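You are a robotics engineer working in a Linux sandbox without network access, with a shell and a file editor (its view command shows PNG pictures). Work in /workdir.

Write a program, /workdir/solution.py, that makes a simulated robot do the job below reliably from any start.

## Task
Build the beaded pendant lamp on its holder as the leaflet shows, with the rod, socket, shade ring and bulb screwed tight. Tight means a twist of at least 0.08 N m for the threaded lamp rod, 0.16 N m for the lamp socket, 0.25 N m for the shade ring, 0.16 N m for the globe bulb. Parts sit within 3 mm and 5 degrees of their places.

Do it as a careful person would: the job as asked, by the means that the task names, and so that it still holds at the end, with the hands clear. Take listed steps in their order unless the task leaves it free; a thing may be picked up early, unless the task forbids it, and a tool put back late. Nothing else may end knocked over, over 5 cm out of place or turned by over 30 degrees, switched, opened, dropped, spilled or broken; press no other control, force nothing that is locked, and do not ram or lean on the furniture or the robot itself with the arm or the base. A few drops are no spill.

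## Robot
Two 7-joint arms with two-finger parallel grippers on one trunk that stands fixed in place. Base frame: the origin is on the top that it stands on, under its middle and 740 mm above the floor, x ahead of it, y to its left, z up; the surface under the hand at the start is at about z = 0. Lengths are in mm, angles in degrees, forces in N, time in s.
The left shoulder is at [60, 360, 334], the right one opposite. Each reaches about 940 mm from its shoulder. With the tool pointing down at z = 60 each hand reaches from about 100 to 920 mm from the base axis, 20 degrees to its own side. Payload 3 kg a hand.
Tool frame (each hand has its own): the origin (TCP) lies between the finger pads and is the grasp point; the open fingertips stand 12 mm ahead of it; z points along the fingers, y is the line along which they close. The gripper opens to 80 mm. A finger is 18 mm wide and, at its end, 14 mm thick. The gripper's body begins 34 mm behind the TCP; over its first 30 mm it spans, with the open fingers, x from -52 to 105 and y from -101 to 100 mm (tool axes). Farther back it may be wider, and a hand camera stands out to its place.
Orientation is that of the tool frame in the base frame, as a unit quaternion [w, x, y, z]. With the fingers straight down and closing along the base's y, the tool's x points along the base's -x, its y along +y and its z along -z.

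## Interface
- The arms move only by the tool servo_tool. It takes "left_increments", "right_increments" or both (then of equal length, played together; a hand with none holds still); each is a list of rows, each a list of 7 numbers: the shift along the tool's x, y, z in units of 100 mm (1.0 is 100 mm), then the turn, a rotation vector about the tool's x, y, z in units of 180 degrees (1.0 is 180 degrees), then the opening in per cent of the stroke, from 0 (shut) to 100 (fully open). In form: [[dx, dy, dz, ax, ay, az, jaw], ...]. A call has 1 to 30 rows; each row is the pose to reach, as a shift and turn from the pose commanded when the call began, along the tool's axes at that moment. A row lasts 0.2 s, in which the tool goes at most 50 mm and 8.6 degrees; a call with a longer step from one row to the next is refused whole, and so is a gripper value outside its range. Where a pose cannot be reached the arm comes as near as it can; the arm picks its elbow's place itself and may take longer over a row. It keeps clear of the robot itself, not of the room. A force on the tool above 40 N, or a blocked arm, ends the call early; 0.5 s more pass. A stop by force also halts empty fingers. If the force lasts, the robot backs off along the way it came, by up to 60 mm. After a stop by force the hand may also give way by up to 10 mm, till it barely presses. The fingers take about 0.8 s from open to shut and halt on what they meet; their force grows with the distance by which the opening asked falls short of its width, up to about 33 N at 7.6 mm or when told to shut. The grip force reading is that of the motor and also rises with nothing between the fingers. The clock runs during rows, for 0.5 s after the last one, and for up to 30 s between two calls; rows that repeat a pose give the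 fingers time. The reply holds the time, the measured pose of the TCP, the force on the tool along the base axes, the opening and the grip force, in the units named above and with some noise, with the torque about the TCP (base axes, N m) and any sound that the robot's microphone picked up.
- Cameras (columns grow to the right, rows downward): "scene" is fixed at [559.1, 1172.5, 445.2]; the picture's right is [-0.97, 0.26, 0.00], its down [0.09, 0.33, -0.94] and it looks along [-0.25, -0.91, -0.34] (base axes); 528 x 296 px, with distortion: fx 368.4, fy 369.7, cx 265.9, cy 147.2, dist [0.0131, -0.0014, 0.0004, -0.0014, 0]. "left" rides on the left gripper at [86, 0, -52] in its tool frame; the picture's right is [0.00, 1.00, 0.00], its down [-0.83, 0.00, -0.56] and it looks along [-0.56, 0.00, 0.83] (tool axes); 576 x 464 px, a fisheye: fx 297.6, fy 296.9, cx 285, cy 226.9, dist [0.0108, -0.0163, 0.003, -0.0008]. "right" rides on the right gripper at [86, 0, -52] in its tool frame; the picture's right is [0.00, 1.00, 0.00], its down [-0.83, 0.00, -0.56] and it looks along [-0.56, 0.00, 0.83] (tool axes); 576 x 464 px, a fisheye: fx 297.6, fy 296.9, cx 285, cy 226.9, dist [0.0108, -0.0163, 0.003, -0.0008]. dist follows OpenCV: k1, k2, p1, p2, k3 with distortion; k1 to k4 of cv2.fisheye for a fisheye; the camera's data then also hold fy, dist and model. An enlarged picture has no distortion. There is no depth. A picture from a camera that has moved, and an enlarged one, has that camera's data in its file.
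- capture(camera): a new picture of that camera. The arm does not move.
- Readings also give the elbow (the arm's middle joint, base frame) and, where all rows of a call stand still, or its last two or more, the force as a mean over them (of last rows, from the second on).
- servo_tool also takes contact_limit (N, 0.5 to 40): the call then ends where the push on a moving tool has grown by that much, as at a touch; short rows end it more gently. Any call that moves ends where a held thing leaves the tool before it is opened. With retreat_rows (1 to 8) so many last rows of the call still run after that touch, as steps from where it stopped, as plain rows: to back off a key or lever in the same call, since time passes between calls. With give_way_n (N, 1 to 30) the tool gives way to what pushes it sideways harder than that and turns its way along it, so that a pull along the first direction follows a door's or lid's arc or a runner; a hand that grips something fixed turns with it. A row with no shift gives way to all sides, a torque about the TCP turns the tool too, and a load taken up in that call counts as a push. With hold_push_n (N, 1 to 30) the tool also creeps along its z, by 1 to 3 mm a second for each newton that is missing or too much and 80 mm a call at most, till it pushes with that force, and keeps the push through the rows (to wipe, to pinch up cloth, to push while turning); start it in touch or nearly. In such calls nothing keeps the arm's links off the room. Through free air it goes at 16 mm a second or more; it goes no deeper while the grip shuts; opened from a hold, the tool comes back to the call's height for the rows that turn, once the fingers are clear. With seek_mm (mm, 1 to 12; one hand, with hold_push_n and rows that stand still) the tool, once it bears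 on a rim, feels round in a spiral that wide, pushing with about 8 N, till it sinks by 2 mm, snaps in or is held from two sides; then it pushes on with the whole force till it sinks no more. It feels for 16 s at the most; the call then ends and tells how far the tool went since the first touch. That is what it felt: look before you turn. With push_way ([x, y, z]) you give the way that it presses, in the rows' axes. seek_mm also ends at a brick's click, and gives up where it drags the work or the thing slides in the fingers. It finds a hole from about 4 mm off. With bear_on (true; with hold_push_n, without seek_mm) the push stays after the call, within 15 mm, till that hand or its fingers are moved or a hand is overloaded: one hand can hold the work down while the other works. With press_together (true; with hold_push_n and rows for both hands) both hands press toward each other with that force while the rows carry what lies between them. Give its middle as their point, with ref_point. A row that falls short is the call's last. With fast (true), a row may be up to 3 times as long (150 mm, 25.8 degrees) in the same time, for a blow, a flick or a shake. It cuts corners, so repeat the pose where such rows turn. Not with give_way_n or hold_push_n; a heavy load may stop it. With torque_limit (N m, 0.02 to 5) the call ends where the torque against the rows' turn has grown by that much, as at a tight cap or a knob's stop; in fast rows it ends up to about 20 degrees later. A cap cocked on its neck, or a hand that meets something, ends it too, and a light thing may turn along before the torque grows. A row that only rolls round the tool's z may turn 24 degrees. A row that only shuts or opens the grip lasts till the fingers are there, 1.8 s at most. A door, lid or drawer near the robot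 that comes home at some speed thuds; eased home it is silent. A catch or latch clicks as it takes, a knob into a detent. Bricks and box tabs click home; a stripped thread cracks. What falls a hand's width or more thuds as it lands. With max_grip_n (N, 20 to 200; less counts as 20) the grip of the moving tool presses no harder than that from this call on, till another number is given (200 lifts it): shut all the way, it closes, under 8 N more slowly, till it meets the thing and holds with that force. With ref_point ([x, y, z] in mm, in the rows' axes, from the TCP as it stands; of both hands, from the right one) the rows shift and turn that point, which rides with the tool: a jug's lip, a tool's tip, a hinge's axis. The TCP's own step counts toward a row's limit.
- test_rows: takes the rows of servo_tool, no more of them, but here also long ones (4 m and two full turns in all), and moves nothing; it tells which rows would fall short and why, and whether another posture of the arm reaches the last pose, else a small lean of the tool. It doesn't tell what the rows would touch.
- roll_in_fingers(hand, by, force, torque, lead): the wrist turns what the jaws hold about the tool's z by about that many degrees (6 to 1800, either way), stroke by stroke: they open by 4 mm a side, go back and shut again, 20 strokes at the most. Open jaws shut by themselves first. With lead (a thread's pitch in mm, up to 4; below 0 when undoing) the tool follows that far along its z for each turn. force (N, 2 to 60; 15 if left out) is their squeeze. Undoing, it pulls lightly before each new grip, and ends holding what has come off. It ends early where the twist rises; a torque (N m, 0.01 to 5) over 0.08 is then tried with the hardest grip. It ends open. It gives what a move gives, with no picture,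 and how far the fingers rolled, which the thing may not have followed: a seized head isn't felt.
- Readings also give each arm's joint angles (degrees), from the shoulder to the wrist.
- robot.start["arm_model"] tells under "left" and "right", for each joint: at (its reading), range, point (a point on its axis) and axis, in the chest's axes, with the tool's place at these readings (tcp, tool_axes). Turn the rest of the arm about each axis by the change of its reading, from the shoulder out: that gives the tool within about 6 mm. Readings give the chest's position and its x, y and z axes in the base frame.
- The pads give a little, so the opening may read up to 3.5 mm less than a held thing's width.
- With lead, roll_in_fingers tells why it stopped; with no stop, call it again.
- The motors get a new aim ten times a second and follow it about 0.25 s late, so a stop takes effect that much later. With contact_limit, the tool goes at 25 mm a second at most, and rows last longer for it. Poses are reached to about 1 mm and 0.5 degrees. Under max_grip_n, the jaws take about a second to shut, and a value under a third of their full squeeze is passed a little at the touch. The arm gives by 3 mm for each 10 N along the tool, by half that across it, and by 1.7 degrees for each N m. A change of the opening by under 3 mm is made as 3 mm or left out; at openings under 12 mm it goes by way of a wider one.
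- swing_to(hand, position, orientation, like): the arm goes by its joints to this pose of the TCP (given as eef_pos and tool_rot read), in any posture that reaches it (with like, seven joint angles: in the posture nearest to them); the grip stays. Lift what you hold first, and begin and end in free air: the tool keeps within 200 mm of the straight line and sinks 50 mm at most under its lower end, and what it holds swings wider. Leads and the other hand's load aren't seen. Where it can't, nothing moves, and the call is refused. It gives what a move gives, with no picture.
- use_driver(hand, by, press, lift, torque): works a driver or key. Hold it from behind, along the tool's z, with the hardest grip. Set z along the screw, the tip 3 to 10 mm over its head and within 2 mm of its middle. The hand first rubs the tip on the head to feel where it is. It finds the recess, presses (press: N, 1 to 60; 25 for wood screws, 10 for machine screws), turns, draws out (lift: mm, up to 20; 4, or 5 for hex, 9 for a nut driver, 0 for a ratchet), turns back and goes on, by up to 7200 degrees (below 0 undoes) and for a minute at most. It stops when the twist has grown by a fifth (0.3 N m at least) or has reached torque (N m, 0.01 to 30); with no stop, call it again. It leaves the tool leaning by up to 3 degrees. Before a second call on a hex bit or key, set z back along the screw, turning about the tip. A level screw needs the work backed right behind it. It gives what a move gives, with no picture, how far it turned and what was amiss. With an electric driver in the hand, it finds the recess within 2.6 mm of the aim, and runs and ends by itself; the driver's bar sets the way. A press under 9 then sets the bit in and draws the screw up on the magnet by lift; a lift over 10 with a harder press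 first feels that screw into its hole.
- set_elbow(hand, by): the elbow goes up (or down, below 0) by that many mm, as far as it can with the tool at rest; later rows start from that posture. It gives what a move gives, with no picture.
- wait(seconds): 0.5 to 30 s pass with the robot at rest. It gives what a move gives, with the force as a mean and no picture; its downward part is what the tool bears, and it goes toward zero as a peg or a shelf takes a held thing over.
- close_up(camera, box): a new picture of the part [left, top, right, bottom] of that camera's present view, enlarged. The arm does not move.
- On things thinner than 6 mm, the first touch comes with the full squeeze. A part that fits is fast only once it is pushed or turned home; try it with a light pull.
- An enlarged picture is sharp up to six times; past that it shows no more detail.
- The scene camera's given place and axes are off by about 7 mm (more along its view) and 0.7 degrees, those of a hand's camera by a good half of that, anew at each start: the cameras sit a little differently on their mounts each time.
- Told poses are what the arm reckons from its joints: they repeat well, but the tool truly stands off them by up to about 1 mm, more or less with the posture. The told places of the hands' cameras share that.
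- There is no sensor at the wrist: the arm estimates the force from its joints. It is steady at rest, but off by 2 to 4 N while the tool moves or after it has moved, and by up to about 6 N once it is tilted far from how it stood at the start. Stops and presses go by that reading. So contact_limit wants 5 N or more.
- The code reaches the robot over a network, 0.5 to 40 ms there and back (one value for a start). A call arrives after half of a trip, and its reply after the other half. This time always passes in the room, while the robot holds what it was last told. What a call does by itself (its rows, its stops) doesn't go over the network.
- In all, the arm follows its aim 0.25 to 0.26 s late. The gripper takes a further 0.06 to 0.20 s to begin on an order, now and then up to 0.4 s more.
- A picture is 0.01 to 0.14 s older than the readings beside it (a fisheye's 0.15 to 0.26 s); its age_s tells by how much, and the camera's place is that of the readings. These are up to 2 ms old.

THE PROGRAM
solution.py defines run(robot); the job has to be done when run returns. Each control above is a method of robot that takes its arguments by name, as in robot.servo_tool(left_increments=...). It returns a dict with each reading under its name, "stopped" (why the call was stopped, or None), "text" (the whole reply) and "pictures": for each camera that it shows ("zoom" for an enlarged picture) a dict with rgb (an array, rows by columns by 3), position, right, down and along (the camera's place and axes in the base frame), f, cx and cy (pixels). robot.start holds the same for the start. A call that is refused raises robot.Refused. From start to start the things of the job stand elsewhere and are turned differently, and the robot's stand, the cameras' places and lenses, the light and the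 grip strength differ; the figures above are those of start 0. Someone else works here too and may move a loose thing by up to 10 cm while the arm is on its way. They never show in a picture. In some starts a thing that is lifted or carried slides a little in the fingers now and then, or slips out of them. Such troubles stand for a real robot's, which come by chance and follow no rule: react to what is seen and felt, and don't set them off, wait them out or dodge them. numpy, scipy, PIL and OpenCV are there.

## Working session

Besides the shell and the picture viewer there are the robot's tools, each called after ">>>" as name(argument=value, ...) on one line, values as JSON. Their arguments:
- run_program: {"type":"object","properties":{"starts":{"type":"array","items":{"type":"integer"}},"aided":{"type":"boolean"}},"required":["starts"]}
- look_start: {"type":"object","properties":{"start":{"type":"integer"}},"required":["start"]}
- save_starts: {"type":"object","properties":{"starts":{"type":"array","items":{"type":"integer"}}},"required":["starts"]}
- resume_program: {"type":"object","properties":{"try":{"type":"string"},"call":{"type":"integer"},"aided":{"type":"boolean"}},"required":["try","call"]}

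Start 0 reads:
clock: 0.0
left_eef_pos: [401.5, 560.2, 374.3]
left_tool_rot: [0.0, -0.001, 1.0, 0.0]
left_wrist_force: [0.0, 0.0, 0.0]
left_torque: [0.0, 0.0, 0.0]
left_gripper_width: 79.9
left_finger_force: 0.0
left_joint angles: [-29.6, -28.5, -0.7, 140.9, -0.3, 67.7, -30.0]
left_elbow: [-8.9, 322.1, 651.0]
right_eef_pos: [547.5, 65.2, 311.0]
right_tool_rot: [0.0, 0.0, 1.0, 0.0]
right_wrist_force: [0.0, 0.0, 0.0]
right_torque: [0.0, 0.0, 0.0]
right_gripper_width: 79.9
right_finger_force: 0.1
right_joint angles: [35.4, 18.2, 6.5, 97.4, -2.3, 64.5, 42.5]
right_elbow: [199.1, -249.9, 608.9]
chest position: [-0.2, 0.1, 334.0]
chest axes: [[1.0, 0.0, 0.0], [0.0, 1.0, 0.0], [0.0, 0.0, 1.0]]
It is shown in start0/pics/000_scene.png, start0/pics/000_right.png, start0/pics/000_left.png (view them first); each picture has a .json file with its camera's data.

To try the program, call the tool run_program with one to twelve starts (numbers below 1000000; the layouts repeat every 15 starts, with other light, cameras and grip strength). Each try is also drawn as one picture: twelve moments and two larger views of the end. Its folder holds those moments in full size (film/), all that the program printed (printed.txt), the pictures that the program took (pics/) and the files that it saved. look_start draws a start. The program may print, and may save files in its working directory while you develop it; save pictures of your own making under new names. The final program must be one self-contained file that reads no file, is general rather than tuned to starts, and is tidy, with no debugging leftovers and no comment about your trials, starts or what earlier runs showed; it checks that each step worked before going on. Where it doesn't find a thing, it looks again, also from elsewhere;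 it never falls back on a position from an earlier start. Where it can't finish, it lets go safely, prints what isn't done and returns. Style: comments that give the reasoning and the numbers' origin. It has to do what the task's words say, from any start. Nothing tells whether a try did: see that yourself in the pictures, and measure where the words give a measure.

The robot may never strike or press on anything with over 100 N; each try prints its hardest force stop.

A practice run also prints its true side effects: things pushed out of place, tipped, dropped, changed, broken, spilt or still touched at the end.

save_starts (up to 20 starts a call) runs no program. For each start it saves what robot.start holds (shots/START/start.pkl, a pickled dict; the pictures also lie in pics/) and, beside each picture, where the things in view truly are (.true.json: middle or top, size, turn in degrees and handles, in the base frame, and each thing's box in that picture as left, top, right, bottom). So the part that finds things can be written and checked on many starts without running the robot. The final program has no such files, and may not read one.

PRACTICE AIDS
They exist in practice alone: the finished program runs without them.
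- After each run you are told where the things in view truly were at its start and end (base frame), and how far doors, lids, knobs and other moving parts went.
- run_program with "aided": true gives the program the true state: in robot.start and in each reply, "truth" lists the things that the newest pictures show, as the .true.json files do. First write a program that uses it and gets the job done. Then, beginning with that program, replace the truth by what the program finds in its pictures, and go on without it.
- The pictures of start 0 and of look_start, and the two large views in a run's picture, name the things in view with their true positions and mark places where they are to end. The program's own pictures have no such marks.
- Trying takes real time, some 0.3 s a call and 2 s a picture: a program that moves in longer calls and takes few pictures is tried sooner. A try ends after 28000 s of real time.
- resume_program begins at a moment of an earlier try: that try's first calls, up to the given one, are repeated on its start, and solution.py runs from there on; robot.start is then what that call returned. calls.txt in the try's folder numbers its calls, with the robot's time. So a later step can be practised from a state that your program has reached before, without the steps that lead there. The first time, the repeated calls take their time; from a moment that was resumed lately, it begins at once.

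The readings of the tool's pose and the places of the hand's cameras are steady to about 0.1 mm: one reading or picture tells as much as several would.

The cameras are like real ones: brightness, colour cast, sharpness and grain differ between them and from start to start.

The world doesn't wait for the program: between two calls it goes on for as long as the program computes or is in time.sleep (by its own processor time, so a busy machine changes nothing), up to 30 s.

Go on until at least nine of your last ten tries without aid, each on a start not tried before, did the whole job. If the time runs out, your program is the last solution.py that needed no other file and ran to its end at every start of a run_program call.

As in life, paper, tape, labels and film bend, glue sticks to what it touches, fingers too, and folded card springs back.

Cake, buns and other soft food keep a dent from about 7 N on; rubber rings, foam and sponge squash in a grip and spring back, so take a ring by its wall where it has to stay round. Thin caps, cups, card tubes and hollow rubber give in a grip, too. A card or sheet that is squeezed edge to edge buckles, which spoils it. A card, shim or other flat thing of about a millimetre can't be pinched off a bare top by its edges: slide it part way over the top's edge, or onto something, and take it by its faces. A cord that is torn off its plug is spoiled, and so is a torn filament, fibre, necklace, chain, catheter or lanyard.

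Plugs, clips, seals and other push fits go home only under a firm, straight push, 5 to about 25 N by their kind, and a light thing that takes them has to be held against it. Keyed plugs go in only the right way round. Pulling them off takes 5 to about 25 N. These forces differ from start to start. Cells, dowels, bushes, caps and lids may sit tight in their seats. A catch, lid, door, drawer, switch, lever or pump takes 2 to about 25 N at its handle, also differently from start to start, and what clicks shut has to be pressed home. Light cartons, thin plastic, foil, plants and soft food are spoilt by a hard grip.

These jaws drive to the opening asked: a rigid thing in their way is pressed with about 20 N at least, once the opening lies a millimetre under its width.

```bash
cd /workdir; ls -laR . | head -50; nproc; free -g; python3 -V; pip list 2>/dev/null
```

```text
.:
total 16
drwxr-xr-x  4 agent agent 4096 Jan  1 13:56 .
drwxr-xr-x 22 root  root  4096 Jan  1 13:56 ..
drwxr-xr-x  2 agent agent 4096 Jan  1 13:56 pics
drwxr-xr-x  3 agent agent 4096 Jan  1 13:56 start0

./pics:
total 8
drwxr-xr-x 2 agent agent 4096 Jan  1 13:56 .
drwxr-xr-x 4 agent agent 4096 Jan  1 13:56 ..

./start0:
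total 12
drwxr-xr-x 3 agent agent 4096 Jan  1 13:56 .
drwxr-xr-x 4 agent agent 4096 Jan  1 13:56 ..
drwxr-xr-x 2 agent agent 4096 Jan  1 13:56 pics

./start0/pics:
total 928
drwxr-xr-x 2 agent agent   4096 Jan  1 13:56 .
drwxr-xr-x 3 agent agent   4096 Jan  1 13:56 ..
-rw-r--r-- 1 agent agent    269 Jan  1  1970 000_left.json
-rw-r--r-- 1 agent agent 332490 Jan  1  1970 000_left.png
-rw-r--r-- 1 agent agent    266 Jan  1  1970 000_right.json
-rw-r--r-- 1 agent agent 356307 Jan  1  1970 000_right.png
-rw-r--r-- 1 agent agent    274 Jan  1  1970 000_scene.json
-rw-r--r-- 1 agent agent 235561 Jan  1  1970 000_scene.png
2
               total        used        free      shared  buff/cache   available
Mem:               3           0           3           0           0           3
Swap:              0           0           0
Python 3.13.15
```

View /workdir/start0/pics/000_scene.png

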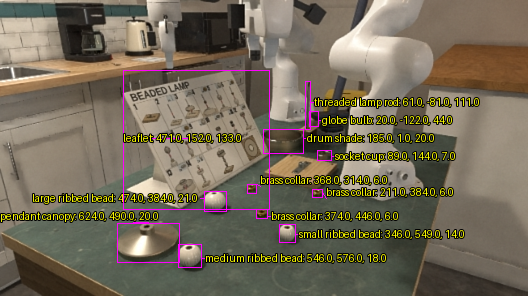

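View /workdir/start0/pics/000_right.png

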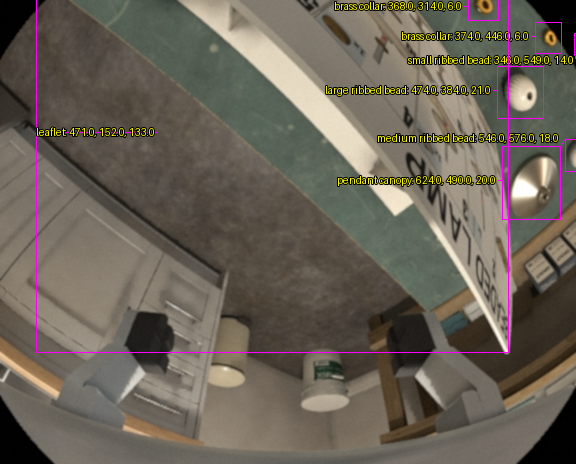

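View /workdir/start0/pics/000_left.png

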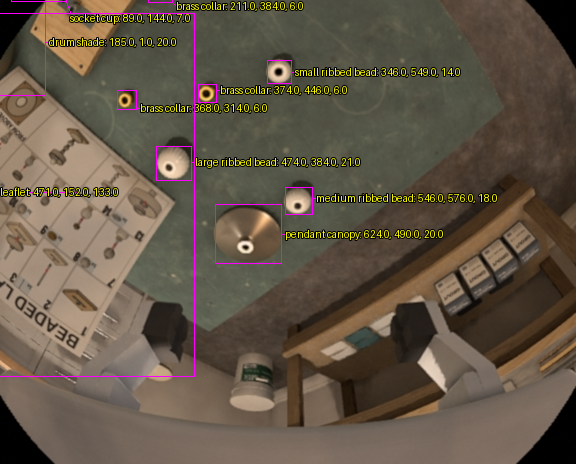

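>>> save_starts(starts=[0,1,2,3,4,5,6,7,8,9,10,11,12,13,14])

```text
shots/0: start.pkl, pics/000_scene.true.json, pics/000_right.true.json, pics/000_left.true.json
shots/1: start.pkl, pics/000_scene.true.json, pics/000_right.true.json, pics/000_left.true.json
shots/2: start.pkl, pics/000_scene.true.json, pics/000_right.true.json, pics/000_left.true.json
shots/3: start.pkl, pics/000_scene.true.json, pics/000_right.true.json, pics/000_left.true.json
shots/4: start.pkl, pics/000_scene.true.json, pics/000_right.true.json, pics/000_left.true.json
shots/5: start.pkl, pics/000_scene.true.json, pics/000_right.true.json, pics/000_left.true.json
shots/6: start.pkl, pics/000_scene.true.json, pics/000_right.true.json, pics/000_left.true.json
shots/7: start.pkl, pics/000_scene.true.json, pics/000_right.true.json, pics/000_left.true.json
shots/8: start.pkl, pics/000_scene.true.json, pics/000_right.true.json, pics/000_left.true.json
shots/9: start.pkl, pics/000_scene.true.json, pics/000_right.true.json, pics/000_left.true.json
shots/10: start.pkl, pics/000_scene.true.json, pics/000_right.true.json, pics/000_left.true.json
shots/11: start.pkl, pics/000_scene.true.json, pics/000_right.true.json, pics/000_left.true.json
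shots/12: start.pkl, pics/000_scene.true.json, pics/000_right.true.json, pics/000_left.true.json
shots/13: start.pkl, pics/000_scene.true.json, pics/000_right.true.json, pics/000_left.true.json
shots/14: start.pkl, pics/000_scene.true.json, pics/000_right.true.json, pics/000_left.true.json
```

```bash
cd /workdir; cat start0/pics/*.json; python3 -c "
import numpy, scipy, cv2, PIL; print(numpy.__version__, scipy.__version__, cv2.__version__, PIL.__version__)"; python3 -c "import matplotlib" ; python3 -c "import skimage"; which gcc g++
```

```text
{"position": [314.7, 559.3, 426.2], "right": [-0.0004, 1.0, -0.0022], "down": [0.8274, 0.0014, 0.5617], "along": [0.5617, -0.0016, -0.8274], "f": 297.6, "cx": 285.0, "cy": 226.9, "fy": 296.9, "dist": [0.0108, -0.0163, 0.003, -0.0008], "model": "fisheye", "age_s": 0.25}{"position": [461.5, 64.4, 363.6], "right": [0.0013, 1.0, -0.0015], "down": [0.827, -0.0002, 0.5622], "along": [0.5622, -0.002, -0.827], "f": 297.6, "cx": 285.0, "cy": 226.9, "fy": 296.9, "dist": [0.0108, -0.0163, 0.003, -0.0008], "model": "fisheye", "age_s": 0.224}{"position": [559.1, 1172.5, 445.2], "right": [-0.9653, 0.261, 0.0], "down": [0.0889, 0.3286, -0.9403], "along": [-0.2454, -0.9077, -0.3404], "f": 368.4, "cx": 265.9, "cy": 147.2, "fy": 369.7, "dist": [0.0131, -0.0014, 0.0004, -0.0014, 0], "model": "radial", "age_s": 0.087}2.3.5 1.16.1 4.12.0 12.3.0Traceback (most recent call last):
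  File "<string>", line 1, in <module>
    import matplotlib
ModuleNotFoundError: No module named 'matplotlib'
Traceback (most recent call last):
  File "<string>", line 1, in <module>
    import skimage
ModuleNotFoundError: No module named 'skimage'
which: no gcc in (/usr/local/sbin:/usr/local/bin:/usr/sbin:/usr/bin:/sbin:/bin)
which: no g++ in (/usr/local/sbin:/usr/local/bin:/usr/sbin:/usr/bin:/sbin:/bin)
```

```bash
cd /workdir; ls shots/0 shots/0/pics; cat shots/0/pics/*.true.json; python3 -c "
import pickle
s=pickle.load(open('shots/0/start.pkl','rb'))
for k,v in s.items():
    if k=='pictures':
        for c,p in v.items(): print(c,{a:(b if a!='rgb' else b.shape) for a,b in p.items()})
    else: print(k,':',v)
"
```

```text
shots/0:
pics
start.pkl

shots/0/pics:
000_left.json
000_left.png
000_left.true.json
000_right.json
000_right.png
000_right.true.json
000_scene.json
000_scene.png
000_scene.true.json
{"time_s": 0.0, "things": [{"name": "pendant canopy", "centre": [624.0, 490.0, 20.0], "size": [120.0, 120.0, 40.0], "yaw": -132.0, "tilt": 0, "foot_top_z": [0.0, 40.0], "box": [215, 204, 281, 263]}, {"name": "brass collar", "centre": [211.0, 384.0, 6.0], "size": [24.0, 24.0, 12.0], "yaw": -171.0, "tilt": 0, "foot_top_z": [0.0, 12.0], "box": [148, -19, 172, 2]}, {"name": "large ribbed bead", "centre": [474.0, 384.0, 21.0], "size": [51.0, 51.0, 42.0], "yaw": -141.0, "tilt": 0, "foot_top_z": [0.0, 42.0], "box": [156, 146, 191, 180]}, {"name": "brass collar", "centre": [374.0, 446.0, 6.0], "size": [24.0, 24.0, 12.0], "yaw": -138.0, "tilt": 0, "foot_top_z": [0.0, 12.0], "box": [198, 84, 216, 102]}, {"name": "medium ribbed bead", "centre": [546.0, 576.0, 18.0], "size": [42.0, 42.0, 35.0], "yaw": -115.0, "tilt": 0, "foot_top_z": [0.0, 35.0], "box": [285, 187, 312, 214]},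 {"name": "brass collar", "centre": [368.0, 314.0, 6.0], "size": [24.0, 24.0, 12.0], "yaw": -148.0, "tilt": 0, "foot_top_z": [0.0, 12.0], "box": [117, 90, 136, 109]}, {"name": "small ribbed bead", "centre": [346.0, 549.0, 14.0], "size": [34.0, 34.0, 28.0], "yaw": -106.0, "tilt": 0, "foot_top_z": [0.0, 28.0], "box": [267, 60, 291, 83]}, {"name": "socket cup", "centre": [89.0, 144.0, 7.0], "size": [47.0, 47.0, 14.0], "yaw": -164.0, "tilt": 0, "foot_top_z": [0.0, 14.0], "box": [11, -54, 66, 1]}, {"name": "drum shade", "centre": [185.0, 1.0, 20.0], "size": [140.0, 140.0, 40.0], "yaw": -142.0, "tilt": 0, "foot_top_z": [0.0, 40.0], "box": [-31, -15, 45, 95]}, {"name": "threaded lamp rod", "centre": [61.0, -81.0, 111.0], "size": [17.0, 15.0, 194.0], "yaw": -135.0, "tilt": 0, "foot_top_z": [14.0, 208.0]}, {"name": "globe bulb", "centre": [20.0, -122.0, 44.0], "size": [48.0, 48.0, 76.0], "yaw": -135.0, "tilt": 0, "foot_top_z": [6.0, 82.0]}, {"name": "leaflet", "centre": [471.0, 152.0, 133.0], "size": [420.0, 193.0, 265.0], "yaw": -136.0, "tilt": 0, "foot_top_z": [0.0, 265.0], "box": [-42, 13, 194, 376]}]}{"time_s": 0.0, "things": [{"name": "pendant canopy", "centre": [624.0, 490.0, 20.0], "size": [120.0, 120.0, 40.0], "yaw": -132.0, "tilt": 0, "foot_top_z": [0.0, 40.0], "box": [502, 146, 560, 219]}, {"name": "brass collar", "centre": [211.0, 384.0, 6.0], "size": [24.0, 24.0, 12.0], "yaw": -171.0, "tilt": 0, "foot_top_z": [0.0, 12.0]}, {"name": "large ribbed bead", "centre": [474.0, 384.0, 21.0], "size": [51.0, 51.0, 42.0], "yaw": -141.0, "tilt": 0, "foot_top_z": [0.0, 42.0], "box": [497, 66, 543, 118]}, {"name": "brass collar", "centre": [374.0, 446.0, 6.0], "size": [24.0, 24.0, 12.0], "yaw": -138.0, "tilt": 0, "foot_top_z": [0.0, 12.0], "box": [535, 22, 561, 53]}, {"name": "medium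 ribbed bead", "centre": [546.0, 576.0, 18.0], "size": [42.0, 42.0, 35.0], "yaw": -115.0, "tilt": 0, "foot_top_z": [0.0, 35.0], "box": [565, 139, 589, 171]}, {"name": "brass collar", "centre": [368.0, 314.0, 6.0], "size": [24.0, 24.0, 12.0], "yaw": -148.0, "tilt": 0, "foot_top_z": [0.0, 12.0], "box": [468, -10, 498, 20]}, {"name": "small ribbed bead", "centre": [346.0, 549.0, 14.0], "size": [34.0, 34.0, 28.0], "yaw": -106.0, "tilt": 0, "foot_top_z": [0.0, 28.0], "box": [574, 33, 588, 54]}, {"name": "socket cup", "centre": [89.0, 144.0, 7.0], "size": [47.0, 47.0, 14.0], "yaw": -164.0, "tilt": 0, "foot_top_z": [0.0, 14.0]}, {"name": "drum shade", "centre": [185.0, 1.0, 20.0], "size": [140.0, 140.0, 40.0], "yaw": -142.0, "tilt": 0, "foot_top_z": [0.0, 40.0]}, {"name": "threaded lamp rod", "centre": [61.0, -81.0, 111.0], "size": [17.0, 15.0, 194.0], "yaw": -135.0, "tilt": 0, "foot_top_z": [14.0, 208.0]}, {"name": "globe bulb", "centre": [20.0, -122.0, 44.0], "size": [48.0, 48.0, 76.0], "yaw": -135.0, "tilt": 0, "foot_top_z": [6.0, 82.0]}, {"name": "leaflet", "centre": [471.0, 152.0, 133.0], "size": [420.0, 193.0, 265.0], "yaw": -136.0, "tilt": 0, "foot_top_z": [0.0, 265.0], "box": [36, -84, 508, 352]}]}{"time_s": 0.0, "things": [{"name": "pendant canopy", "centre": [624.0, 490.0, 20.0], "size": [120.0, 120.0, 40.0], "yaw": -132.0, "tilt": 0, "foot_top_z": [0.0, 40.0], "box": [117, 223, 179, 262]}, {"name": "brass collar", "centre": [211.0, 384.0, 6.0], "size": [24.0, 24.0, 12.0], "yaw": -171.0, "tilt": 0, "foot_top_z": [0.0, 12.0], "box": [312, 189, 322, 197]}, {"name": "large ribbed bead", "centre": [474.0, 384.0, 21.0], "size": [51.0, 51.0, 42.0], "yaw": -141.0, "tilt": 0, "foot_top_z": [0.0, 42.0], "box": [204, 191, 226, 211]}, {"name": "brass collar", "centre": [374.0, 446.0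, 6.0], "size": [24.0, 24.0, 12.0], "yaw": -138.0, "tilt": 0, "foot_top_z": [0.0, 12.0], "box": [256, 209, 267, 218]}, {"name": "medium ribbed bead", "centre": [546.0, 576.0, 18.0], "size": [42.0, 42.0, 35.0], "yaw": -115.0, "tilt": 0, "foot_top_z": [0.0, 35.0], "box": [178, 244, 201, 267]}, {"name": "brass collar", "centre": [368.0, 314.0, 6.0], "size": [24.0, 24.0, 12.0], "yaw": -148.0, "tilt": 0, "foot_top_z": [0.0, 12.0], "box": [247, 184, 256, 193]}, {"name": "small ribbed bead", "centre": [346.0, 549.0, 14.0], "size": [34.0, 34.0, 28.0], "yaw": -106.0, "tilt": 0, "foot_top_z": [0.0, 28.0], "box": [279, 224, 295, 242]}, {"name": "socket cup", "centre": [89.0, 144.0, 7.0], "size": [47.0, 47.0, 14.0], "yaw": -164.0, "tilt": 0, "foot_top_z": [0.0, 14.0], "box": [317, 150, 331, 160]}, {"name": "drum shade", "centre": [185.0, 1.0, 20.0], "size": [140.0, 140.0, 40.0], "yaw": -142.0, "tilt": 0, "foot_top_z": [0.0, 40.0], "box": [263, 129, 303, 153]}, {"name": "threaded lamp rod", "centre": [61.0, -81.0, 111.0], "size": [17.0, 15.0, 194.0], "yaw": -135.0, "tilt": 0, "foot_top_z": [14.0, 208.0], "box": [305, 81, 310, 129]}, {"name": "globe bulb", "centre": [20.0, -122.0, 44.0], "size": [48.0, 48.0, 76.0], "yaw": -135.0, "tilt": 0, "foot_top_z": [6.0, 82.0], "box": [309, 111, 318, 126]}, {"name": "leaflet", "centre": [471.0, 152.0, 133.0], "size": [420.0, 193.0, 265.0], "yaw": -136.0, "tilt": 0, "foot_top_z": [0.0, 265.0], "box": [123, 70, 269, 209]}]}stopped : None
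text : clock: 0.0
left_eef_pos: [401.5, 560.2, 374.3]
left_tool_rot: [0.0, -0.001, 1.0, 0.0]
left_wrist_force: [0.0, 0.0, 0.0]
left_torque: [0.0, 0.0, 0.0]
left_gripper_width: 79.9
left_finger_force: 0.0
left_joint angles: [-29.6, -28.5, -0.7, 140.9, -0.3, 67.7, -30.0]
left_elbow: [-8.9, 322.1, 651.0]
right_eef_pos: [547.5, 65.2, 311.0]
right_tool_rot: [0.0, 0.0, 1.0, 0.0]
right_wrist_force: [0.0, 0.0, 0.0]
right_torque: [0.0, 0.0, 0.0]
right_gripper_width: 79.9
right_finger_force: 0.1
right_joint angles: [35.4, 18.2, 6.5, 97.4, -2.3, 64.5, 42.5]
right_elbow: [199.1, -249.9, 608.9]
chest position: [-0.2, 0.1, 334.0]
chest axes: [[1.0, 0.0, 0.0], [0.0, 1.0, 0.0], [0.0, 0.0, 1.0]]
clock : 0.0
left_eef_pos : [401.5, 560.2, 374.3]
left_tool_rot : [0.0, -0.001, 1.0, 0.0]
left_wrist_force : [0.0, 0.0, 0.0]
left_torque : [0.0, 0.0, 0.0]
left_gripper_width : 79.9
left_finger_force : 0.0
left_joint angles : [-29.6, -28.5, -0.7, 140.9, -0.3, 67.7, -30.0]
left_elbow : [-8.9, 322.1, 651.0]
right_eef_pos : [547.5, 65.2, 311.0]
right_tool_rot : [0.0, 0.0, 1.0, 0.0]
right_wrist_force : [0.0, 0.0, 0.0]
right_torque : [0.0, 0.0, 0.0]
right_gripper_width : 79.9
right_finger_force : 0.1
right_joint angles : [35.4, 18.2, 6.5, 97.4, -2.3, 64.5, 42.5]
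right_elbow : [199.1, -249.9, 608.9]
chest position : [-0.2, 0.1, 334.0]
chest axes : [[1.0, 0.0, 0.0], [0.0, 1.0, 0.0], [0.0, 0.0, 1.0]]
scene {'position': array([ 559.1, 1172.5,  445.2]), 'right': array([-0.9653,  0.261 ,  0.    ]), 'down': array([ 0.0889,  0.3286, -0.9403]), 'along': array([-0.2454, -0.9077, -0.3404]), 'f': 368.4, 'cx': 265.9, 'cy': 147.2, 'fy': 369.7, 'dist': array([ 0.0131, -0.0014,  0.0004, -0.0014,  0.    ]), 'model': 'radial', 'age_s': 0.087, 'rgb': (296, 528, 3)}
right {'position': array([461.5,  64.4, 363.6]), 'right': array([ 0.0013,  1.    , -0.0015]), 'down': array([ 8.270e-01, -2.000e-04,  5.622e-01]), 'along': array([ 0.5622, -0.002 , -0.827 ]), 'f': 297.6, 'cx': 285.0, 'cy': 226.9, 'fy': 296.9, 'dist': array([ 0.0108, -0.0163,  0.003 , -0.0008]), 'model': 'fisheye', 'age_s': 0.224, 'rgb': (464, 576, 3)}
left {'position': array([314.7, 559.3, 426.2]), 'right': array([-4.0e-04,  1.0e+00, -2.2e-03]), 'down': array([0.8274, 0.0014, 0.5617]), 'along': array([ 0.5617, -0.0016, -0.8274]), 'f': 297.6, 'cx': 285.0, 'cy': 226.9, 'fy': 296.9, 'dist': array([ 0.0108, -0.0163,  0.003 , -0.0008]), 'model': 'fisheye', 'age_s': 0.25, 'rgb': (464, 576, 3)}
arm_model : {'left': {'at': [-29.59, -28.53, -0.71, 140.88, -0.35, 67.71, -29.98], 'range': [[-164.0, 164.0], [-99.0, 99.0], [-164.0, 164.0], [6.0, 174.0], [-164.0, 164.0], [-33.0, 179.0], [-209.0, 119.0]], 'point': [[60.0, 360.0, 0.0], [60.0, 360.0, 0.0], [-71.3, 285.5, 277.7], [-8.7, 322.1, 317.1], [325.5, 516.3, 247.4], [325.5, 516.3, 247.4], [401.6, 560.3, 140.3]], 'axis': [[0.0, 0.0, -1.0], [-0.4938, 0.8696, 0.0], [0.4154, 0.2359, -0.8785], [-0.5032, 0.8641, -0.0059], [-0.8004, -0.4635, 0.3802], [-0.5012, 0.8653, -0.0003], [0.0006, 0.0007, 1.0]], 'slides': [False, False, False, False, False, False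, False], 'tcp': [401.5, 560.3, 40.3], 'tool_axes': [[-1.0, -0.0018, 0.0006], [-0.0018, 1.0, -0.0007], [-0.0006, -0.0007, -1.0]]}, 'right': {'at': [35.37, 18.23, 6.51, 97.37, -2.25, 64.52, 42.53], 'range': [[-164.0, 164.0], [-99.0, 99.0], [-164.0, 164.0], [6.0, 174.0], [-164.0, 164.0], [-33.0, 179.0], [-209.0, 119.0]], 'point': [[60.0, -360.0, 0.0], [60.0, -360.0, 0.0], [140.6, -302.8, 300.2], [198.7, -250.1, 274.5], [482.5, 5.8, 183.8], [482.5, 5.8, 183.8], [547.3, 65.3, 76.8]], 'axis': [[0.0, 0.0, 1.0], [-0.5789, 0.8154, 0.0], [0.2551, 0.1811, 0.9498], [-0.6629, 0.7478, 0.0354], [0.6653, 0.6102, -0.4301], [-0.6759, 0.737, -0.0001], [0.0, 0.0, -1.0]], 'slides': [False, False, False, False, False, False, False], 'tcp': [547.3, 65.3, -23.2], 'tool_axes': [[-1.0, 0.0001, 0.0], [0.0001, 1.0, 0.0], [0.0, 0.0, -1.0]]}}
```

>>> look_start(start=1)

```text
clock: 0.0
left_eef_pos: [523.9, 398.3, 346.8]
left_tool_rot: [0.0, 0.0, 1.0, 0.0]
left_wrist_force: [0.0, 0.0, 0.0]
left_torque: [0.0, 0.0, 0.0]
left_gripper_width: 80.0
left_finger_force: 0.0
left_joint angles: [-4.7, -14.8, -0.1, 132.7, 0.0, 62.0, -4.7]
left_elbow: [59.1, 360.0, 660.9]
right_eef_pos: [589.7, -89.9, 287.0]
right_tool_rot: [0.0, 0.0, 1.0, 0.0]
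right_wrist_force: [0.0, 0.0, 0.0]
right_torque: [0.0, 0.0, 0.0]
right_gripper_width: 80.0
right_finger_force: 0.0
right_joint angles: [21.5, 10.4, 5.8, 112.0, -1.2, 57.6, 27.9]
right_elbow: [184.9, -301.8, 630.2]
chest position: [-0.2, 0.1, 334.0]
chest axes: [[1.0, 0.0, 0.0], [0.0, 1.0, 0.0], [0.0, 0.0, 1.0]]
pictures: runs/002_start1/pics/000_scene.png, runs/002_start1/pics/000_right.png, runs/002_start1/pics/000_left.png
```

```bash
cd /workdir; mkdir -p tmp; python3 -c "
import cv2, numpy as np, json
ims=[cv2.imread(f'shots/{i}/pics/000_scene.png') for i in range(15)]
rows=[np.hstack(ims[i:i+3]) for i in range(0,15,3)]
cv2.imwrite('tmp/scenes.png',np.vstack(rows))
for i in range(15):
    print('---',i, json.load(open(f'shots/{i}/pics/000_scene.json'))['position'])
    seen={}
    for c in ['scene','left','right']:
        for t in json.load(open(f'shots/{i}/pics/000_{c}.true.json'))['things']:
            seen[(t['name'],tuple(t['centre']))]=t
    for t in seen.values(): print('  ',t['name'],t['centre'],t['size'],t['yaw'],t['tilt'],t['foot_top_z'],{k:v for k,v in t.items() if k not in ('name','centre','size','yaw','tilt','foot_top_z','box')})
"
```

```text
--- 0 [559.1, 1172.5, 445.2]
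   pendant canopy [624.0, 490.0, 20.0] [120.0, 120.0, 40.0] -132.0 0 [0.0, 40.0] {}
   brass collar [211.0, 384.0, 6.0] [24.0, 24.0, 12.0] -171.0 0 [0.0, 12.0] {}
   large ribbed bead [474.0, 384.0, 21.0] [51.0, 51.0, 42.0] -141.0 0 [0.0, 42.0] {}
   brass collar [374.0, 446.0, 6.0] [24.0, 24.0, 12.0] -138.0 0 [0.0, 12.0] {}
   medium ribbed bead [546.0, 576.0, 18.0] [42.0, 42.0, 35.0] -115.0 0 [0.0, 35.0] {}
   brass collar [368.0, 314.0, 6.0] [24.0, 24.0, 12.0] -148.0 0 [0.0, 12.0] {}
   small ribbed bead [346.0, 549.0, 14.0] [34.0, 34.0, 28.0] -106.0 0 [0.0, 28.0] {}
   socket cup [89.0, 144.0, 7.0] [47.0, 47.0, 14.0] -164.0 0 [0.0, 14.0] {}
   drum shade [185.0, 1.0, 20.0] [140.0, 140.0, 40.0] -142.0 0 [0.0, 40.0] {}
   threaded lamp rod [61.0, -81.0, 111.0] [17.0, 15.0, 194.0] -135.0 0 [14.0, 208.0] {}
   globe bulb [20.0, -122.0, 44.0] [48.0, 48.0, 76.0] -135.0 0 [6.0, 82.0] {}
   leaflet [471.0, 152.0, 133.0] [420.0, 193.0, 265.0] -136.0 0 [0.0, 265.0] {}
--- 1 [-2.8, -62.5, 1113.3]
   pendant canopy [388.0, 480.0, 20.0] [120.0, 120.0, 40.0] -80.0 0 [0.0, 40.0] {}
   brass collar [212.0, 157.0, 6.0] [24.0, 24.0, 12.0] -63.0 0 [0.0, 12.0] {}
   large ribbed bead [356.0, 319.0, 21.0] [51.0, 51.0, 42.0] -107.0 0 [0.0, 42.0] {}
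   brass collar [220.0, 243.0, 6.0] [24.0, 24.0, 12.0] -52.0 0 [0.0, 12.0] {}
   medium ribbed bead [211.0, 497.0, 18.0] [42.0, 42.0, 35.0] -79.0 0 [0.0, 35.0] {}
   brass collar [296.0, 186.0, 6.0] [24.0, 24.0, 12.0] -113.0 0 [0.0, 12.0] {}
   small ribbed bead [220.0, 385.0, 14.0] [34.0, 34.0, 28.0] -76.0 0 [0.0, 28.0] {}
   socket cup [251.0, -178.0, 7.0] [47.0, 47.0, 14.0] -102.0 0 [0.0, 14.0] {}
   drum shade [441.0, -190.0, 20.0] [140.0, 140.0, 40.0] -90.0 0 [0.0, 40.0] {}
   threaded lamp rod [400.0, -314.0, 111.0] [17.0, 15.0, 194.0] -90.0 0 [14.0, 208.0] {}
   lamp socket [325.0, -138.0, 24.0] [46.0, 46.0, 48.0] -95.0 0 [0.0, 48.0] {}
   shade ring [290.0, -330.0, 7.0] [52.0, 52.0, 13.0] -113.0 0 [0.0, 13.0] {}
   globe bulb [400.0, -372.0, 44.0] [48.0, 48.0, 76.0] -90.0 0 [6.0, 82.0] {}
   leaflet [567.0, 124.0, 133.0] [420.0, 193.0, 265.0] -89.0 0 [0.0, 265.0] {}
--- 2 [28.7, -101.9, 1080.7]
   pendant canopy [379.0, 464.0, 20.0] [120.0, 120.0, 40.0] -91.0 0 [0.0, 40.0] {}
   brass collar [147.0, 89.0, 6.0] [24.0, 24.0, 12.0] -64.0 0 [0.0, 12.0] {}
   large ribbed bead [198.0, 276.0, 21.0] [51.0, 51.0, 42.0] -106.0 0 [0.0, 42.0] {}
   brass collar [264.0, 168.0, 6.0] [24.0, 24.0, 12.0] -91.0 0 [0.0, 12.0] {}
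   medium ribbed bead [234.0, 468.0, 18.0] [42.0, 42.0, 35.0] -105.0 0 [0.0, 35.0] {}
   brass collar [216.0, 107.0, 6.0] [24.0, 24.0, 12.0] -73.0 0 [0.0, 12.0] {}
   small ribbed bead [369.0, 314.0, 14.0] [34.0, 34.0, 28.0] -75.0 0 [0.0, 28.0] {}
   socket cup [271.0, -172.0, 7.0] [47.0, 47.0, 14.0] -119.0 0 [0.0, 14.0] {}
   drum shade [390.0, -215.0, 20.0] [140.0, 140.0, 40.0] -89.0 0 [0.0, 40.0] {}
   threaded lamp rod [400.0, -314.0, 111.0] [17.0, 15.0, 194.0] -90.0 0 [14.0, 208.0] {}
   lamp socket [374.0, -95.0, 24.0] [46.0, 46.0, 48.0] -105.0 0 [0.0, 48.0] {}
   shade ring [201.0, -320.0, 7.0] [52.0, 52.0, 13.0] -57.0 0 [0.0, 13.0] {}
   globe bulb [400.0, -372.0, 44.0] [48.0, 48.0, 76.0] -90.0 0 [6.0, 82.0] {}
   leaflet [584.0, 148.0, 133.0] [420.0, 193.0, 265.0] -89.0 0 [0.0, 265.0] {}
--- 3 [360.4, 973.2, 838.1]
   pendant canopy [612.0, 450.0, 20.0] [120.0, 120.0, 40.0] -130.0 0 [0.0, 40.0] {}
   brass collar [308.0, 220.0, 6.0] [24.0, 24.0, 12.0] -110.0 0 [0.0, 12.0] {}
   large ribbed bead [409.0, 556.0, 21.0] [51.0, 51.0, 42.0] -164.0 0 [0.0, 42.0] {}
   brass collar [260.0, 323.0, 6.0] [24.0, 24.0, 12.0] -122.0 0 [0.0, 12.0] {}
   medium ribbed bead [524.0, 612.0, 18.0] [42.0, 42.0, 35.0] -165.0 0 [0.0, 35.0] {}
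   brass collar [299.0, 302.0, 6.0] [24.0, 24.0, 12.0] -134.0 0 [0.0, 12.0] {}
   small ribbed bead [335.0, 484.0, 14.0] [34.0, 34.0, 28.0] -173.0 0 [0.0, 28.0] {}
   socket cup [77.0, 116.0, 7.0] [47.0, 47.0, 14.0] -144.0 0 [0.0, 14.0] {}
   drum shade [171.0, -19.0, 20.0] [140.0, 140.0, 40.0] -137.0 0 [0.0, 40.0] {}
   threaded lamp rod [61.0, -81.0, 111.0] [17.0, 15.0, 194.0] -135.0 0 [14.0, 208.0] {}
   globe bulb [20.0, -122.0, 44.0] [48.0, 48.0, 76.0] -135.0 0 [6.0, 82.0] {}
   leaflet [450.0, 168.0, 133.0] [420.0, 193.0, 265.0] -136.0 0 [0.0, 265.0] {}
--- 4 [131.7, 847.9, 790.4]
   pendant canopy [444.0, 448.0, 20.0] [120.0, 120.0, 40.0] -69.0 0 [0.0, 40.0] {}
   brass collar [128.0, 122.0, 6.0] [24.0, 24.0, 12.0] -67.0 0 [0.0, 12.0] {}
   large ribbed bead [218.0, 306.0, 21.0] [51.0, 51.0, 42.0] -100.0 0 [0.0, 42.0] {}
   brass collar [182.0, 105.0, 6.0] [24.0, 24.0, 12.0] -53.0 0 [0.0, 12.0] {}
   medium ribbed bead [144.0, 473.0, 18.0] [42.0, 42.0, 35.0] -107.0 0 [0.0, 35.0] {}
   brass collar [352.0, 196.0, 6.0] [24.0, 24.0, 12.0] -80.0 0 [0.0, 12.0] {}
   small ribbed bead [273.0, 430.0, 14.0] [34.0, 34.0, 28.0] -67.0 0 [0.0, 28.0] {}
   socket cup [272.0, -114.0, 7.0] [47.0, 47.0, 14.0] -98.0 0 [0.0, 14.0] {}
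   drum shade [398.0, -195.0, 20.0] [140.0, 140.0, 40.0] -88.0 0 [0.0, 40.0] {}
   threaded lamp rod [400.0, -314.0, 111.0] [17.0, 15.0, 194.0] -90.0 0 [14.0, 208.0] {}
   lamp socket [185.0, -190.0, 24.0] [46.0, 46.0, 48.0] -63.0 0 [0.0, 48.0] {}
   shade ring [276.0, -357.0, 7.0] [52.0, 52.0, 13.0] -53.0 0 [0.0, 13.0] {}
   globe bulb [400.0, -372.0, 44.0] [48.0, 48.0, 76.0] -90.0 0 [6.0, 82.0] {}
   leaflet [559.0, 133.0, 133.0] [420.0, 193.0, 265.0] -98.0 0 [0.0, 265.0] {}
--- 5 [-18.1, -81.5, 1086.5]
   pendant canopy [393.0, 479.0, 20.0] [120.0, 120.0, 40.0] -108.0 0 [0.0, 40.0] {}
   brass collar [235.0, 108.0, 6.0] [24.0, 24.0, 12.0] -102.0 0 [0.0, 12.0] {}
   large ribbed bead [283.0, 342.0, 21.0] [51.0, 51.0, 42.0] -100.0 0 [0.0, 42.0] {}
   brass collar [285.0, 157.0, 6.0] [24.0, 24.0, 12.0] -98.0 0 [0.0, 12.0] {}
   brass collar [233.0, 168.0, 6.0] [24.0, 24.0, 12.0] -116.0 0 [0.0, 12.0] {}
   small ribbed bead [278.0, 432.0, 14.0] [34.0, 34.0, 28.0] -80.0 0 [0.0, 28.0] {}
   socket cup [162.0, -40.0, 7.0] [47.0, 47.0, 14.0] -68.0 0 [0.0, 14.0] {}
   drum shade [398.0, -201.0, 20.0] [140.0, 140.0, 40.0] -78.0 0 [0.0, 40.0] {}
   threaded lamp rod [400.0, -314.0, 111.0] [17.0, 15.0, 194.0] -90.0 0 [14.0, 208.0] {}
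   lamp socket [169.0, -163.0, 24.0] [46.0, 46.0, 48.0] -62.0 0 [0.0, 48.0] {}
   shade ring [237.0, -363.0, 7.0] [52.0, 52.0, 13.0] -119.0 0 [0.0, 13.0] {}
   globe bulb [400.0, -372.0, 44.0] [48.0, 48.0, 76.0] -90.0 0 [6.0, 82.0] {}
   leaflet [535.0, 141.0, 133.0] [420.0, 193.0, 265.0] -80.0 0 [0.0, 265.0] {}
--- 6 [-95.4, 4.8, 884.1]
   pendant canopy [447.0, 471.0, 20.0] [120.0, 120.0, 40.0] -99.0 0 [0.0, 40.0] {}
   brass collar [274.0, 145.0, 6.0] [24.0, 24.0, 12.0] -106.0 0 [0.0, 12.0] {}
   large ribbed bead [212.0, 287.0, 21.0] [51.0, 51.0, 42.0] -62.0 0 [0.0, 42.0] {}
   brass collar [299.0, 248.0, 6.0] [24.0, 24.0, 12.0] -83.0 0 [0.0, 12.0] {}
   medium ribbed bead [148.0, 461.0, 18.0] [42.0, 42.0, 35.0] -62.0 0 [0.0, 35.0] {}
   brass collar [370.0, 31.0, 6.0] [24.0, 24.0, 12.0] -73.0 0 [0.0, 12.0] {}
   small ribbed bead [303.0, 306.0, 14.0] [34.0, 34.0, 28.0] -83.0 0 [0.0, 28.0] {}
   socket cup [283.0, -159.0, 7.0] [47.0, 47.0, 14.0] -79.0 0 [0.0, 14.0] {}
   drum shade [422.0, -198.0, 20.0] [140.0, 140.0, 40.0] -104.0 0 [0.0, 40.0] {}
   threaded lamp rod [400.0, -314.0, 111.0] [17.0, 15.0, 194.0] -90.0 0 [14.0, 208.0] {}
   lamp socket [138.0, -246.0, 24.0] [46.0, 46.0, 48.0] -93.0 0 [0.0, 48.0] {}
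   shade ring [196.0, -372.0, 7.0] [52.0, 52.0, 13.0] -118.0 0 [0.0, 13.0] {}
   globe bulb [400.0, -372.0, 44.0] [48.0, 48.0, 76.0] -90.0 0 [6.0, 82.0] {}
   leaflet [536.0, 133.0, 133.0] [420.0, 193.0, 265.0] -85.0 0 [0.0, 265.0] {}
--- 7 [24.3, 127.8, 1142.3]
   pendant canopy [403.0, 477.0, 20.0] [120.0, 120.0, 40.0] -84.0 0 [0.0, 40.0] {}
   brass collar [374.0, 110.0, 6.0] [24.0, 24.0, 12.0] -125.0 0 [0.0, 12.0] {}
   large ribbed bead [190.0, 285.0, 21.0] [51.0, 51.0, 42.0] -93.0 0 [0.0, 42.0] {}
   brass collar [201.0, 218.0, 6.0] [24.0, 24.0, 12.0] -105.0 0 [0.0, 12.0] {}
   medium ribbed bead [360.0, 348.0, 18.0] [42.0, 42.0, 35.0] -127.0 0 [0.0, 35.0] {}
   brass collar [292.0, 176.0, 6.0] [24.0, 24.0, 12.0] -56.0 0 [0.0, 12.0] {}
   small ribbed bead [244.0, 397.0, 14.0] [34.0, 34.0, 28.0] -123.0 0 [0.0, 28.0] {}
   socket cup [234.0, -152.0, 7.0] [47.0, 47.0, 14.0] -71.0 0 [0.0, 14.0] {}
   drum shade [495.0, -150.0, 20.0] [140.0, 140.0, 40.0] -97.0 0 [0.0, 40.0] {}
   threaded lamp rod [400.0, -314.0, 111.0] [17.0, 15.0, 194.0] -90.0 0 [14.0, 208.0] {}
   lamp socket [352.0, -185.0, 24.0] [46.0, 46.0, 48.0] -91.0 0 [0.0, 48.0] {}
   shade ring [191.0, -234.0, 7.0] [52.0, 52.0, 13.0] -88.0 0 [0.0, 13.0] {}
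   globe bulb [400.0, -372.0, 44.0] [48.0, 48.0, 76.0] -90.0 0 [6.0, 82.0] {}
   leaflet [584.0, 212.0, 133.0] [420.0, 193.0, 265.0] -89.0 0 [0.0, 265.0] {}
--- 8 [-113.6, -63.2, 1124.7]
   pendant canopy [442.0, 457.0, 20.0] [120.0, 120.0, 40.0] -91.0 0 [0.0, 40.0] {}
   brass collar [328.0, 110.0, 6.0] [24.0, 24.0, 12.0] -56.0 0 [0.0, 12.0] {}
   large ribbed bead [195.0, 322.0, 21.0] [51.0, 51.0, 42.0] -90.0 0 [0.0, 42.0] {}
   brass collar [169.0, 217.0, 6.0] [24.0, 24.0, 12.0] -98.0 0 [0.0, 12.0] {}
   medium ribbed bead [200.0, 427.0, 18.0] [42.0, 42.0, 35.0] -97.0 0 [0.0, 35.0] {}
   brass collar [274.0, 162.0, 6.0] [24.0, 24.0, 12.0] -71.0 0 [0.0, 12.0] {}
   small ribbed bead [286.0, 354.0, 14.0] [34.0, 34.0, 28.0] -108.0 0 [0.0, 28.0] {}
   socket cup [240.0, -156.0, 7.0] [47.0, 47.0, 14.0] -90.0 0 [0.0, 14.0] {}
   drum shade [470.0, -167.0, 20.0] [140.0, 140.0, 40.0] -89.0 0 [0.0, 40.0] {}
   threaded lamp rod [400.0, -314.0, 111.0] [17.0, 15.0, 194.0] -90.0 0 [14.0, 208.0] {}
   lamp socket [169.0, -139.0, 24.0] [46.0, 46.0, 48.0] -74.0 0 [0.0, 48.0] {}
   shade ring [199.0, -375.0, 7.0] [52.0, 52.0, 13.0] -120.0 0 [0.0, 13.0] {}
   globe bulb [400.0, -372.0, 44.0] [48.0, 48.0, 76.0] -90.0 0 [6.0, 82.0] {}
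   leaflet [538.0, 141.0, 133.0] [420.0, 193.0, 265.0] -92.0 0 [0.0, 265.0] {}
--- 9 [72.1, 871.7, 689.1]
   pendant canopy [419.0, 460.0, 20.0] [120.0, 120.0, 40.0] -77.0 0 [0.0, 40.0] {}
   brass collar [178.0, 47.0, 6.0] [24.0, 24.0, 12.0] -105.0 0 [0.0, 12.0] {}
   large ribbed bead [243.0, 312.0, 21.0] [51.0, 51.0, 42.0] -87.0 0 [0.0, 42.0] {}
   brass collar [368.0, 218.0, 6.0] [24.0, 24.0, 12.0] -81.0 0 [0.0, 12.0] {}
   medium ribbed bead [251.0, 483.0, 18.0] [42.0, 42.0, 35.0] -91.0 0 [0.0, 35.0] {}
   brass collar [227.0, 153.0, 6.0] [24.0, 24.0, 12.0] -113.0 0 [0.0, 12.0] {}
   small ribbed bead [360.0, 309.0, 14.0] [34.0, 34.0, 28.0] -75.0 0 [0.0, 28.0] {}
   socket cup [143.0, -83.0, 7.0] [47.0, 47.0, 14.0] -117.0 0 [0.0, 14.0] {}
   drum shade [394.0, -215.0, 20.0] [140.0, 140.0, 40.0] -88.0 0 [0.0, 40.0] {}
   threaded lamp rod [400.0, -314.0, 111.0] [17.0, 15.0, 194.0] -90.0 0 [14.0, 208.0] {}
   lamp socket [195.0, -253.0, 24.0] [46.0, 46.0, 48.0] -78.0 0 [0.0, 48.0] {}
   shade ring [269.0, -360.0, 7.0] [52.0, 52.0, 13.0] -114.0 0 [0.0, 13.0] {}
   globe bulb [400.0, -372.0, 44.0] [48.0, 48.0, 76.0] -90.0 0 [6.0, 82.0] {}
   leaflet [550.0, 158.0, 133.0] [420.0, 193.0, 265.0] -93.0 0 [0.0, 265.0] {}
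--- 10 [-30.2, 840.1, 701.1]
   pendant canopy [416.0, 483.0, 20.0] [120.0, 120.0, 40.0] -100.0 0 [0.0, 40.0] {}
   brass collar [382.0, 125.0, 6.0] [24.0, 24.0, 12.0] -81.0 0 [0.0, 12.0] {}
   large ribbed bead [218.0, 329.0, 21.0] [51.0, 51.0, 42.0] -92.0 0 [0.0, 42.0] {}
   brass collar [209.0, 250.0, 6.0] [24.0, 24.0, 12.0] -121.0 0 [0.0, 12.0] {}
   medium ribbed bead [264.0, 463.0, 18.0] [42.0, 42.0, 35.0] -80.0 0 [0.0, 35.0] {}
   brass collar [272.0, 208.0, 6.0] [24.0, 24.0, 12.0] -86.0 0 [0.0, 12.0] {}
   small ribbed bead [378.0, 303.0, 14.0] [34.0, 34.0, 28.0] -64.0 0 [0.0, 28.0] {}
   socket cup [207.0, -105.0, 7.0] [47.0, 47.0, 14.0] -114.0 0 [0.0, 14.0] {}
   drum shade [471.0, -159.0, 20.0] [140.0, 140.0, 40.0] -83.0 0 [0.0, 40.0] {}
   threaded lamp rod [400.0, -314.0, 111.0] [17.0, 15.0, 194.0] -90.0 0 [14.0, 208.0] {}
   lamp socket [264.0, -225.0, 24.0] [46.0, 46.0, 48.0] -67.0 0 [0.0, 48.0] {}
   shade ring [274.0, -317.0, 7.0] [52.0, 52.0, 13.0] -72.0 0 [0.0, 13.0] {}
   globe bulb [400.0, -372.0, 44.0] [48.0, 48.0, 76.0] -90.0 0 [6.0, 82.0] {}
   leaflet [570.0, 149.0, 133.0] [420.0, 193.0, 265.0] -89.0 0 [0.0, 265.0] {}
--- 11 [-11.7, 720.6, 730.8]
   pendant canopy [433.0, 344.0, 20.0] [120.0, 120.0, 40.0] -95.0 0 [0.0, 40.0] {}
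   brass collar [196.0, 55.0, 6.0] [24.0, 24.0, 12.0] -89.0 0 [0.0, 12.0] {}
   large ribbed bead [187.0, 126.0, 21.0] [51.0, 51.0, 42.0] -108.0 0 [0.0, 42.0] {}
   brass collar [281.0, 102.0, 6.0] [24.0, 24.0, 12.0] -87.0 0 [0.0, 12.0] {}
   medium ribbed bead [265.0, 361.0, 18.0] [42.0, 42.0, 35.0] -85.0 0 [0.0, 35.0] {}
   brass collar [340.0, 78.0, 6.0] [24.0, 24.0, 12.0] -98.0 0 [0.0, 12.0] {}
   small ribbed bead [201.0, 309.0, 14.0] [34.0, 34.0, 28.0] -72.0 0 [0.0, 28.0] {}
   drum shade [466.0, -287.0, 20.0] [140.0, 140.0, 40.0] -109.0 0 [0.0, 40.0] {}
   threaded lamp rod [400.0, -414.0, 111.0] [17.0, 15.0, 194.0] -90.0 0 [14.0, 208.0] {}
   shade ring [326.0, -313.0, 7.0] [52.0, 52.0, 13.0] -57.0 0 [0.0, 13.0] {}
   globe bulb [400.0, -472.0, 44.0] [48.0, 48.0, 76.0] -90.0 0 [6.0, 82.0] {}
   leaflet [545.0, 50.0, 133.0] [420.0, 193.0, 265.0] -92.0 0 [0.0, 265.0] {}
--- 12 [-913.8, 1880.5, 629.7]
   pendant canopy [466.0, 463.0, 20.0] [120.0, 120.0, 40.0] -58.0 0 [0.0, 40.0] {}
   brass collar [282.0, 119.0, 6.0] [24.0, 24.0, 12.0] -106.0 0 [0.0, 12.0] {}
   large ribbed bead [364.0, 314.0, 21.0] [51.0, 51.0, 42.0] -121.0 0 [0.0, 42.0] {}
   brass collar [237.0, 263.0, 6.0] [24.0, 24.0, 12.0] -91.0 0 [0.0, 12.0] {}
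   medium ribbed bead [286.0, 511.0, 18.0] [42.0, 42.0, 35.0] -124.0 0 [0.0, 35.0] {}
   brass collar [341.0, 137.0, 6.0] [24.0, 24.0, 12.0] -117.0 0 [0.0, 12.0] {}
   small ribbed bead [314.0, 406.0, 14.0] [34.0, 34.0, 28.0] -78.0 0 [0.0, 28.0] {}
   socket cup [308.0, -144.0, 7.0] [47.0, 47.0, 14.0] -65.0 0 [0.0, 14.0] {}
   drum shade [444.0, -183.0, 20.0] [140.0, 140.0, 40.0] -75.0 0 [0.0, 40.0] {}
   threaded lamp rod [400.0, -314.0, 111.0] [17.0, 15.0, 194.0] -90.0 0 [14.0, 208.0] {}
   lamp socket [164.0, -218.0, 24.0] [46.0, 46.0, 48.0] -62.0 0 [0.0, 48.0] {}
   shade ring [290.0, -301.0, 7.0] [52.0, 52.0, 13.0] -107.0 0 [0.0, 13.0] {}
   globe bulb [400.0, -372.0, 44.0] [48.0, 48.0, 76.0] -90.0 0 [6.0, 82.0] {}
   leaflet [532.0, 144.0, 133.0] [420.0, 193.0, 265.0] -94.0 0 [0.0, 265.0] {}
--- 13 [-1.9, 10.1, 1113.5]
   pendant canopy [461.0, 463.0, 20.0] [120.0, 120.0, 40.0] -77.0 0 [0.0, 40.0] {}
   brass collar [369.0, 45.0, 6.0] [24.0, 24.0, 12.0] -95.0 0 [0.0, 12.0] {}
   large ribbed bead [317.0, 320.0, 21.0] [51.0, 51.0, 42.0] -80.0 0 [0.0, 42.0] {}
   brass collar [280.0, 111.0, 6.0] [24.0, 24.0, 12.0] -58.0 0 [0.0, 12.0] {}
   medium ribbed bead [179.0, 451.0, 18.0] [42.0, 42.0, 35.0] -86.0 0 [0.0, 35.0] {}
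   brass collar [365.0, 99.0, 6.0] [24.0, 24.0, 12.0] -90.0 0 [0.0, 12.0] {}
   small ribbed bead [400.0, 319.0, 14.0] [34.0, 34.0, 28.0] -92.0 0 [0.0, 28.0] {}
   socket cup [168.0, -124.0, 7.0] [47.0, 47.0, 14.0] -85.0 0 [0.0, 14.0] {}
   drum shade [485.0, -155.0, 20.0] [140.0, 140.0, 40.0] -79.0 0 [0.0, 40.0] {}
   threaded lamp rod [400.0, -314.0, 111.0] [17.0, 15.0, 194.0] -90.0 0 [14.0, 208.0] {}
   lamp socket [347.0, -213.0, 24.0] [46.0, 46.0, 48.0] -62.0 0 [0.0, 48.0] {}
   shade ring [230.0, -287.0, 7.0] [52.0, 52.0, 13.0] -78.0 0 [0.0, 13.0] {}
   globe bulb [400.0, -372.0, 44.0] [48.0, 48.0, 76.0] -90.0 0 [6.0, 82.0] {}
   leaflet [564.0, 159.0, 133.0] [420.0, 193.0, 265.0] -93.0 0 [0.0, 265.0] {}
--- 14 [-91.2, 14.6, 889.2]
   pendant canopy [410.0, 456.0, 20.0] [120.0, 120.0, 40.0] -84.0 0 [0.0, 40.0] {}
   brass collar [129.0, 93.0, 6.0] [24.0, 24.0, 12.0] -85.0 0 [0.0, 12.0] {}
   large ribbed bead [282.0, 322.0, 21.0] [51.0, 51.0, 42.0] -91.0 0 [0.0, 42.0] {}
   brass collar [176.0, 255.0, 6.0] [24.0, 24.0, 12.0] -110.0 0 [0.0, 12.0] {}
   brass collar [241.0, 124.0, 6.0] [24.0, 24.0, 12.0] -118.0 0 [0.0, 12.0] {}
   small ribbed bead [288.0, 434.0, 14.0] [34.0, 34.0, 28.0] -91.0 0 [0.0, 28.0] {}
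   socket cup [245.0, -157.0, 7.0] [47.0, 47.0, 14.0] -101.0 0 [0.0, 14.0] {}
   drum shade [464.0, -178.0, 20.0] [140.0, 140.0, 40.0] -84.0 0 [0.0, 40.0] {}
   threaded lamp rod [400.0, -314.0, 111.0] [17.0, 15.0, 194.0] -90.0 0 [14.0, 208.0] {}
   lamp socket [326.0, -216.0, 24.0] [46.0, 46.0, 48.0] -74.0 0 [0.0, 48.0] {}
   shade ring [313.0, -286.0, 7.0] [52.0, 52.0, 13.0] -91.0 0 [0.0, 13.0] {}
   globe bulb [400.0, -372.0, 44.0] [48.0, 48.0, 76.0] -90.0 0 [6.0, 82.0] {}
   leaflet [542.0, 132.0, 133.0] [420.0, 193.0, 265.0] -95.0 0 [0.0, 265.0] {}
```

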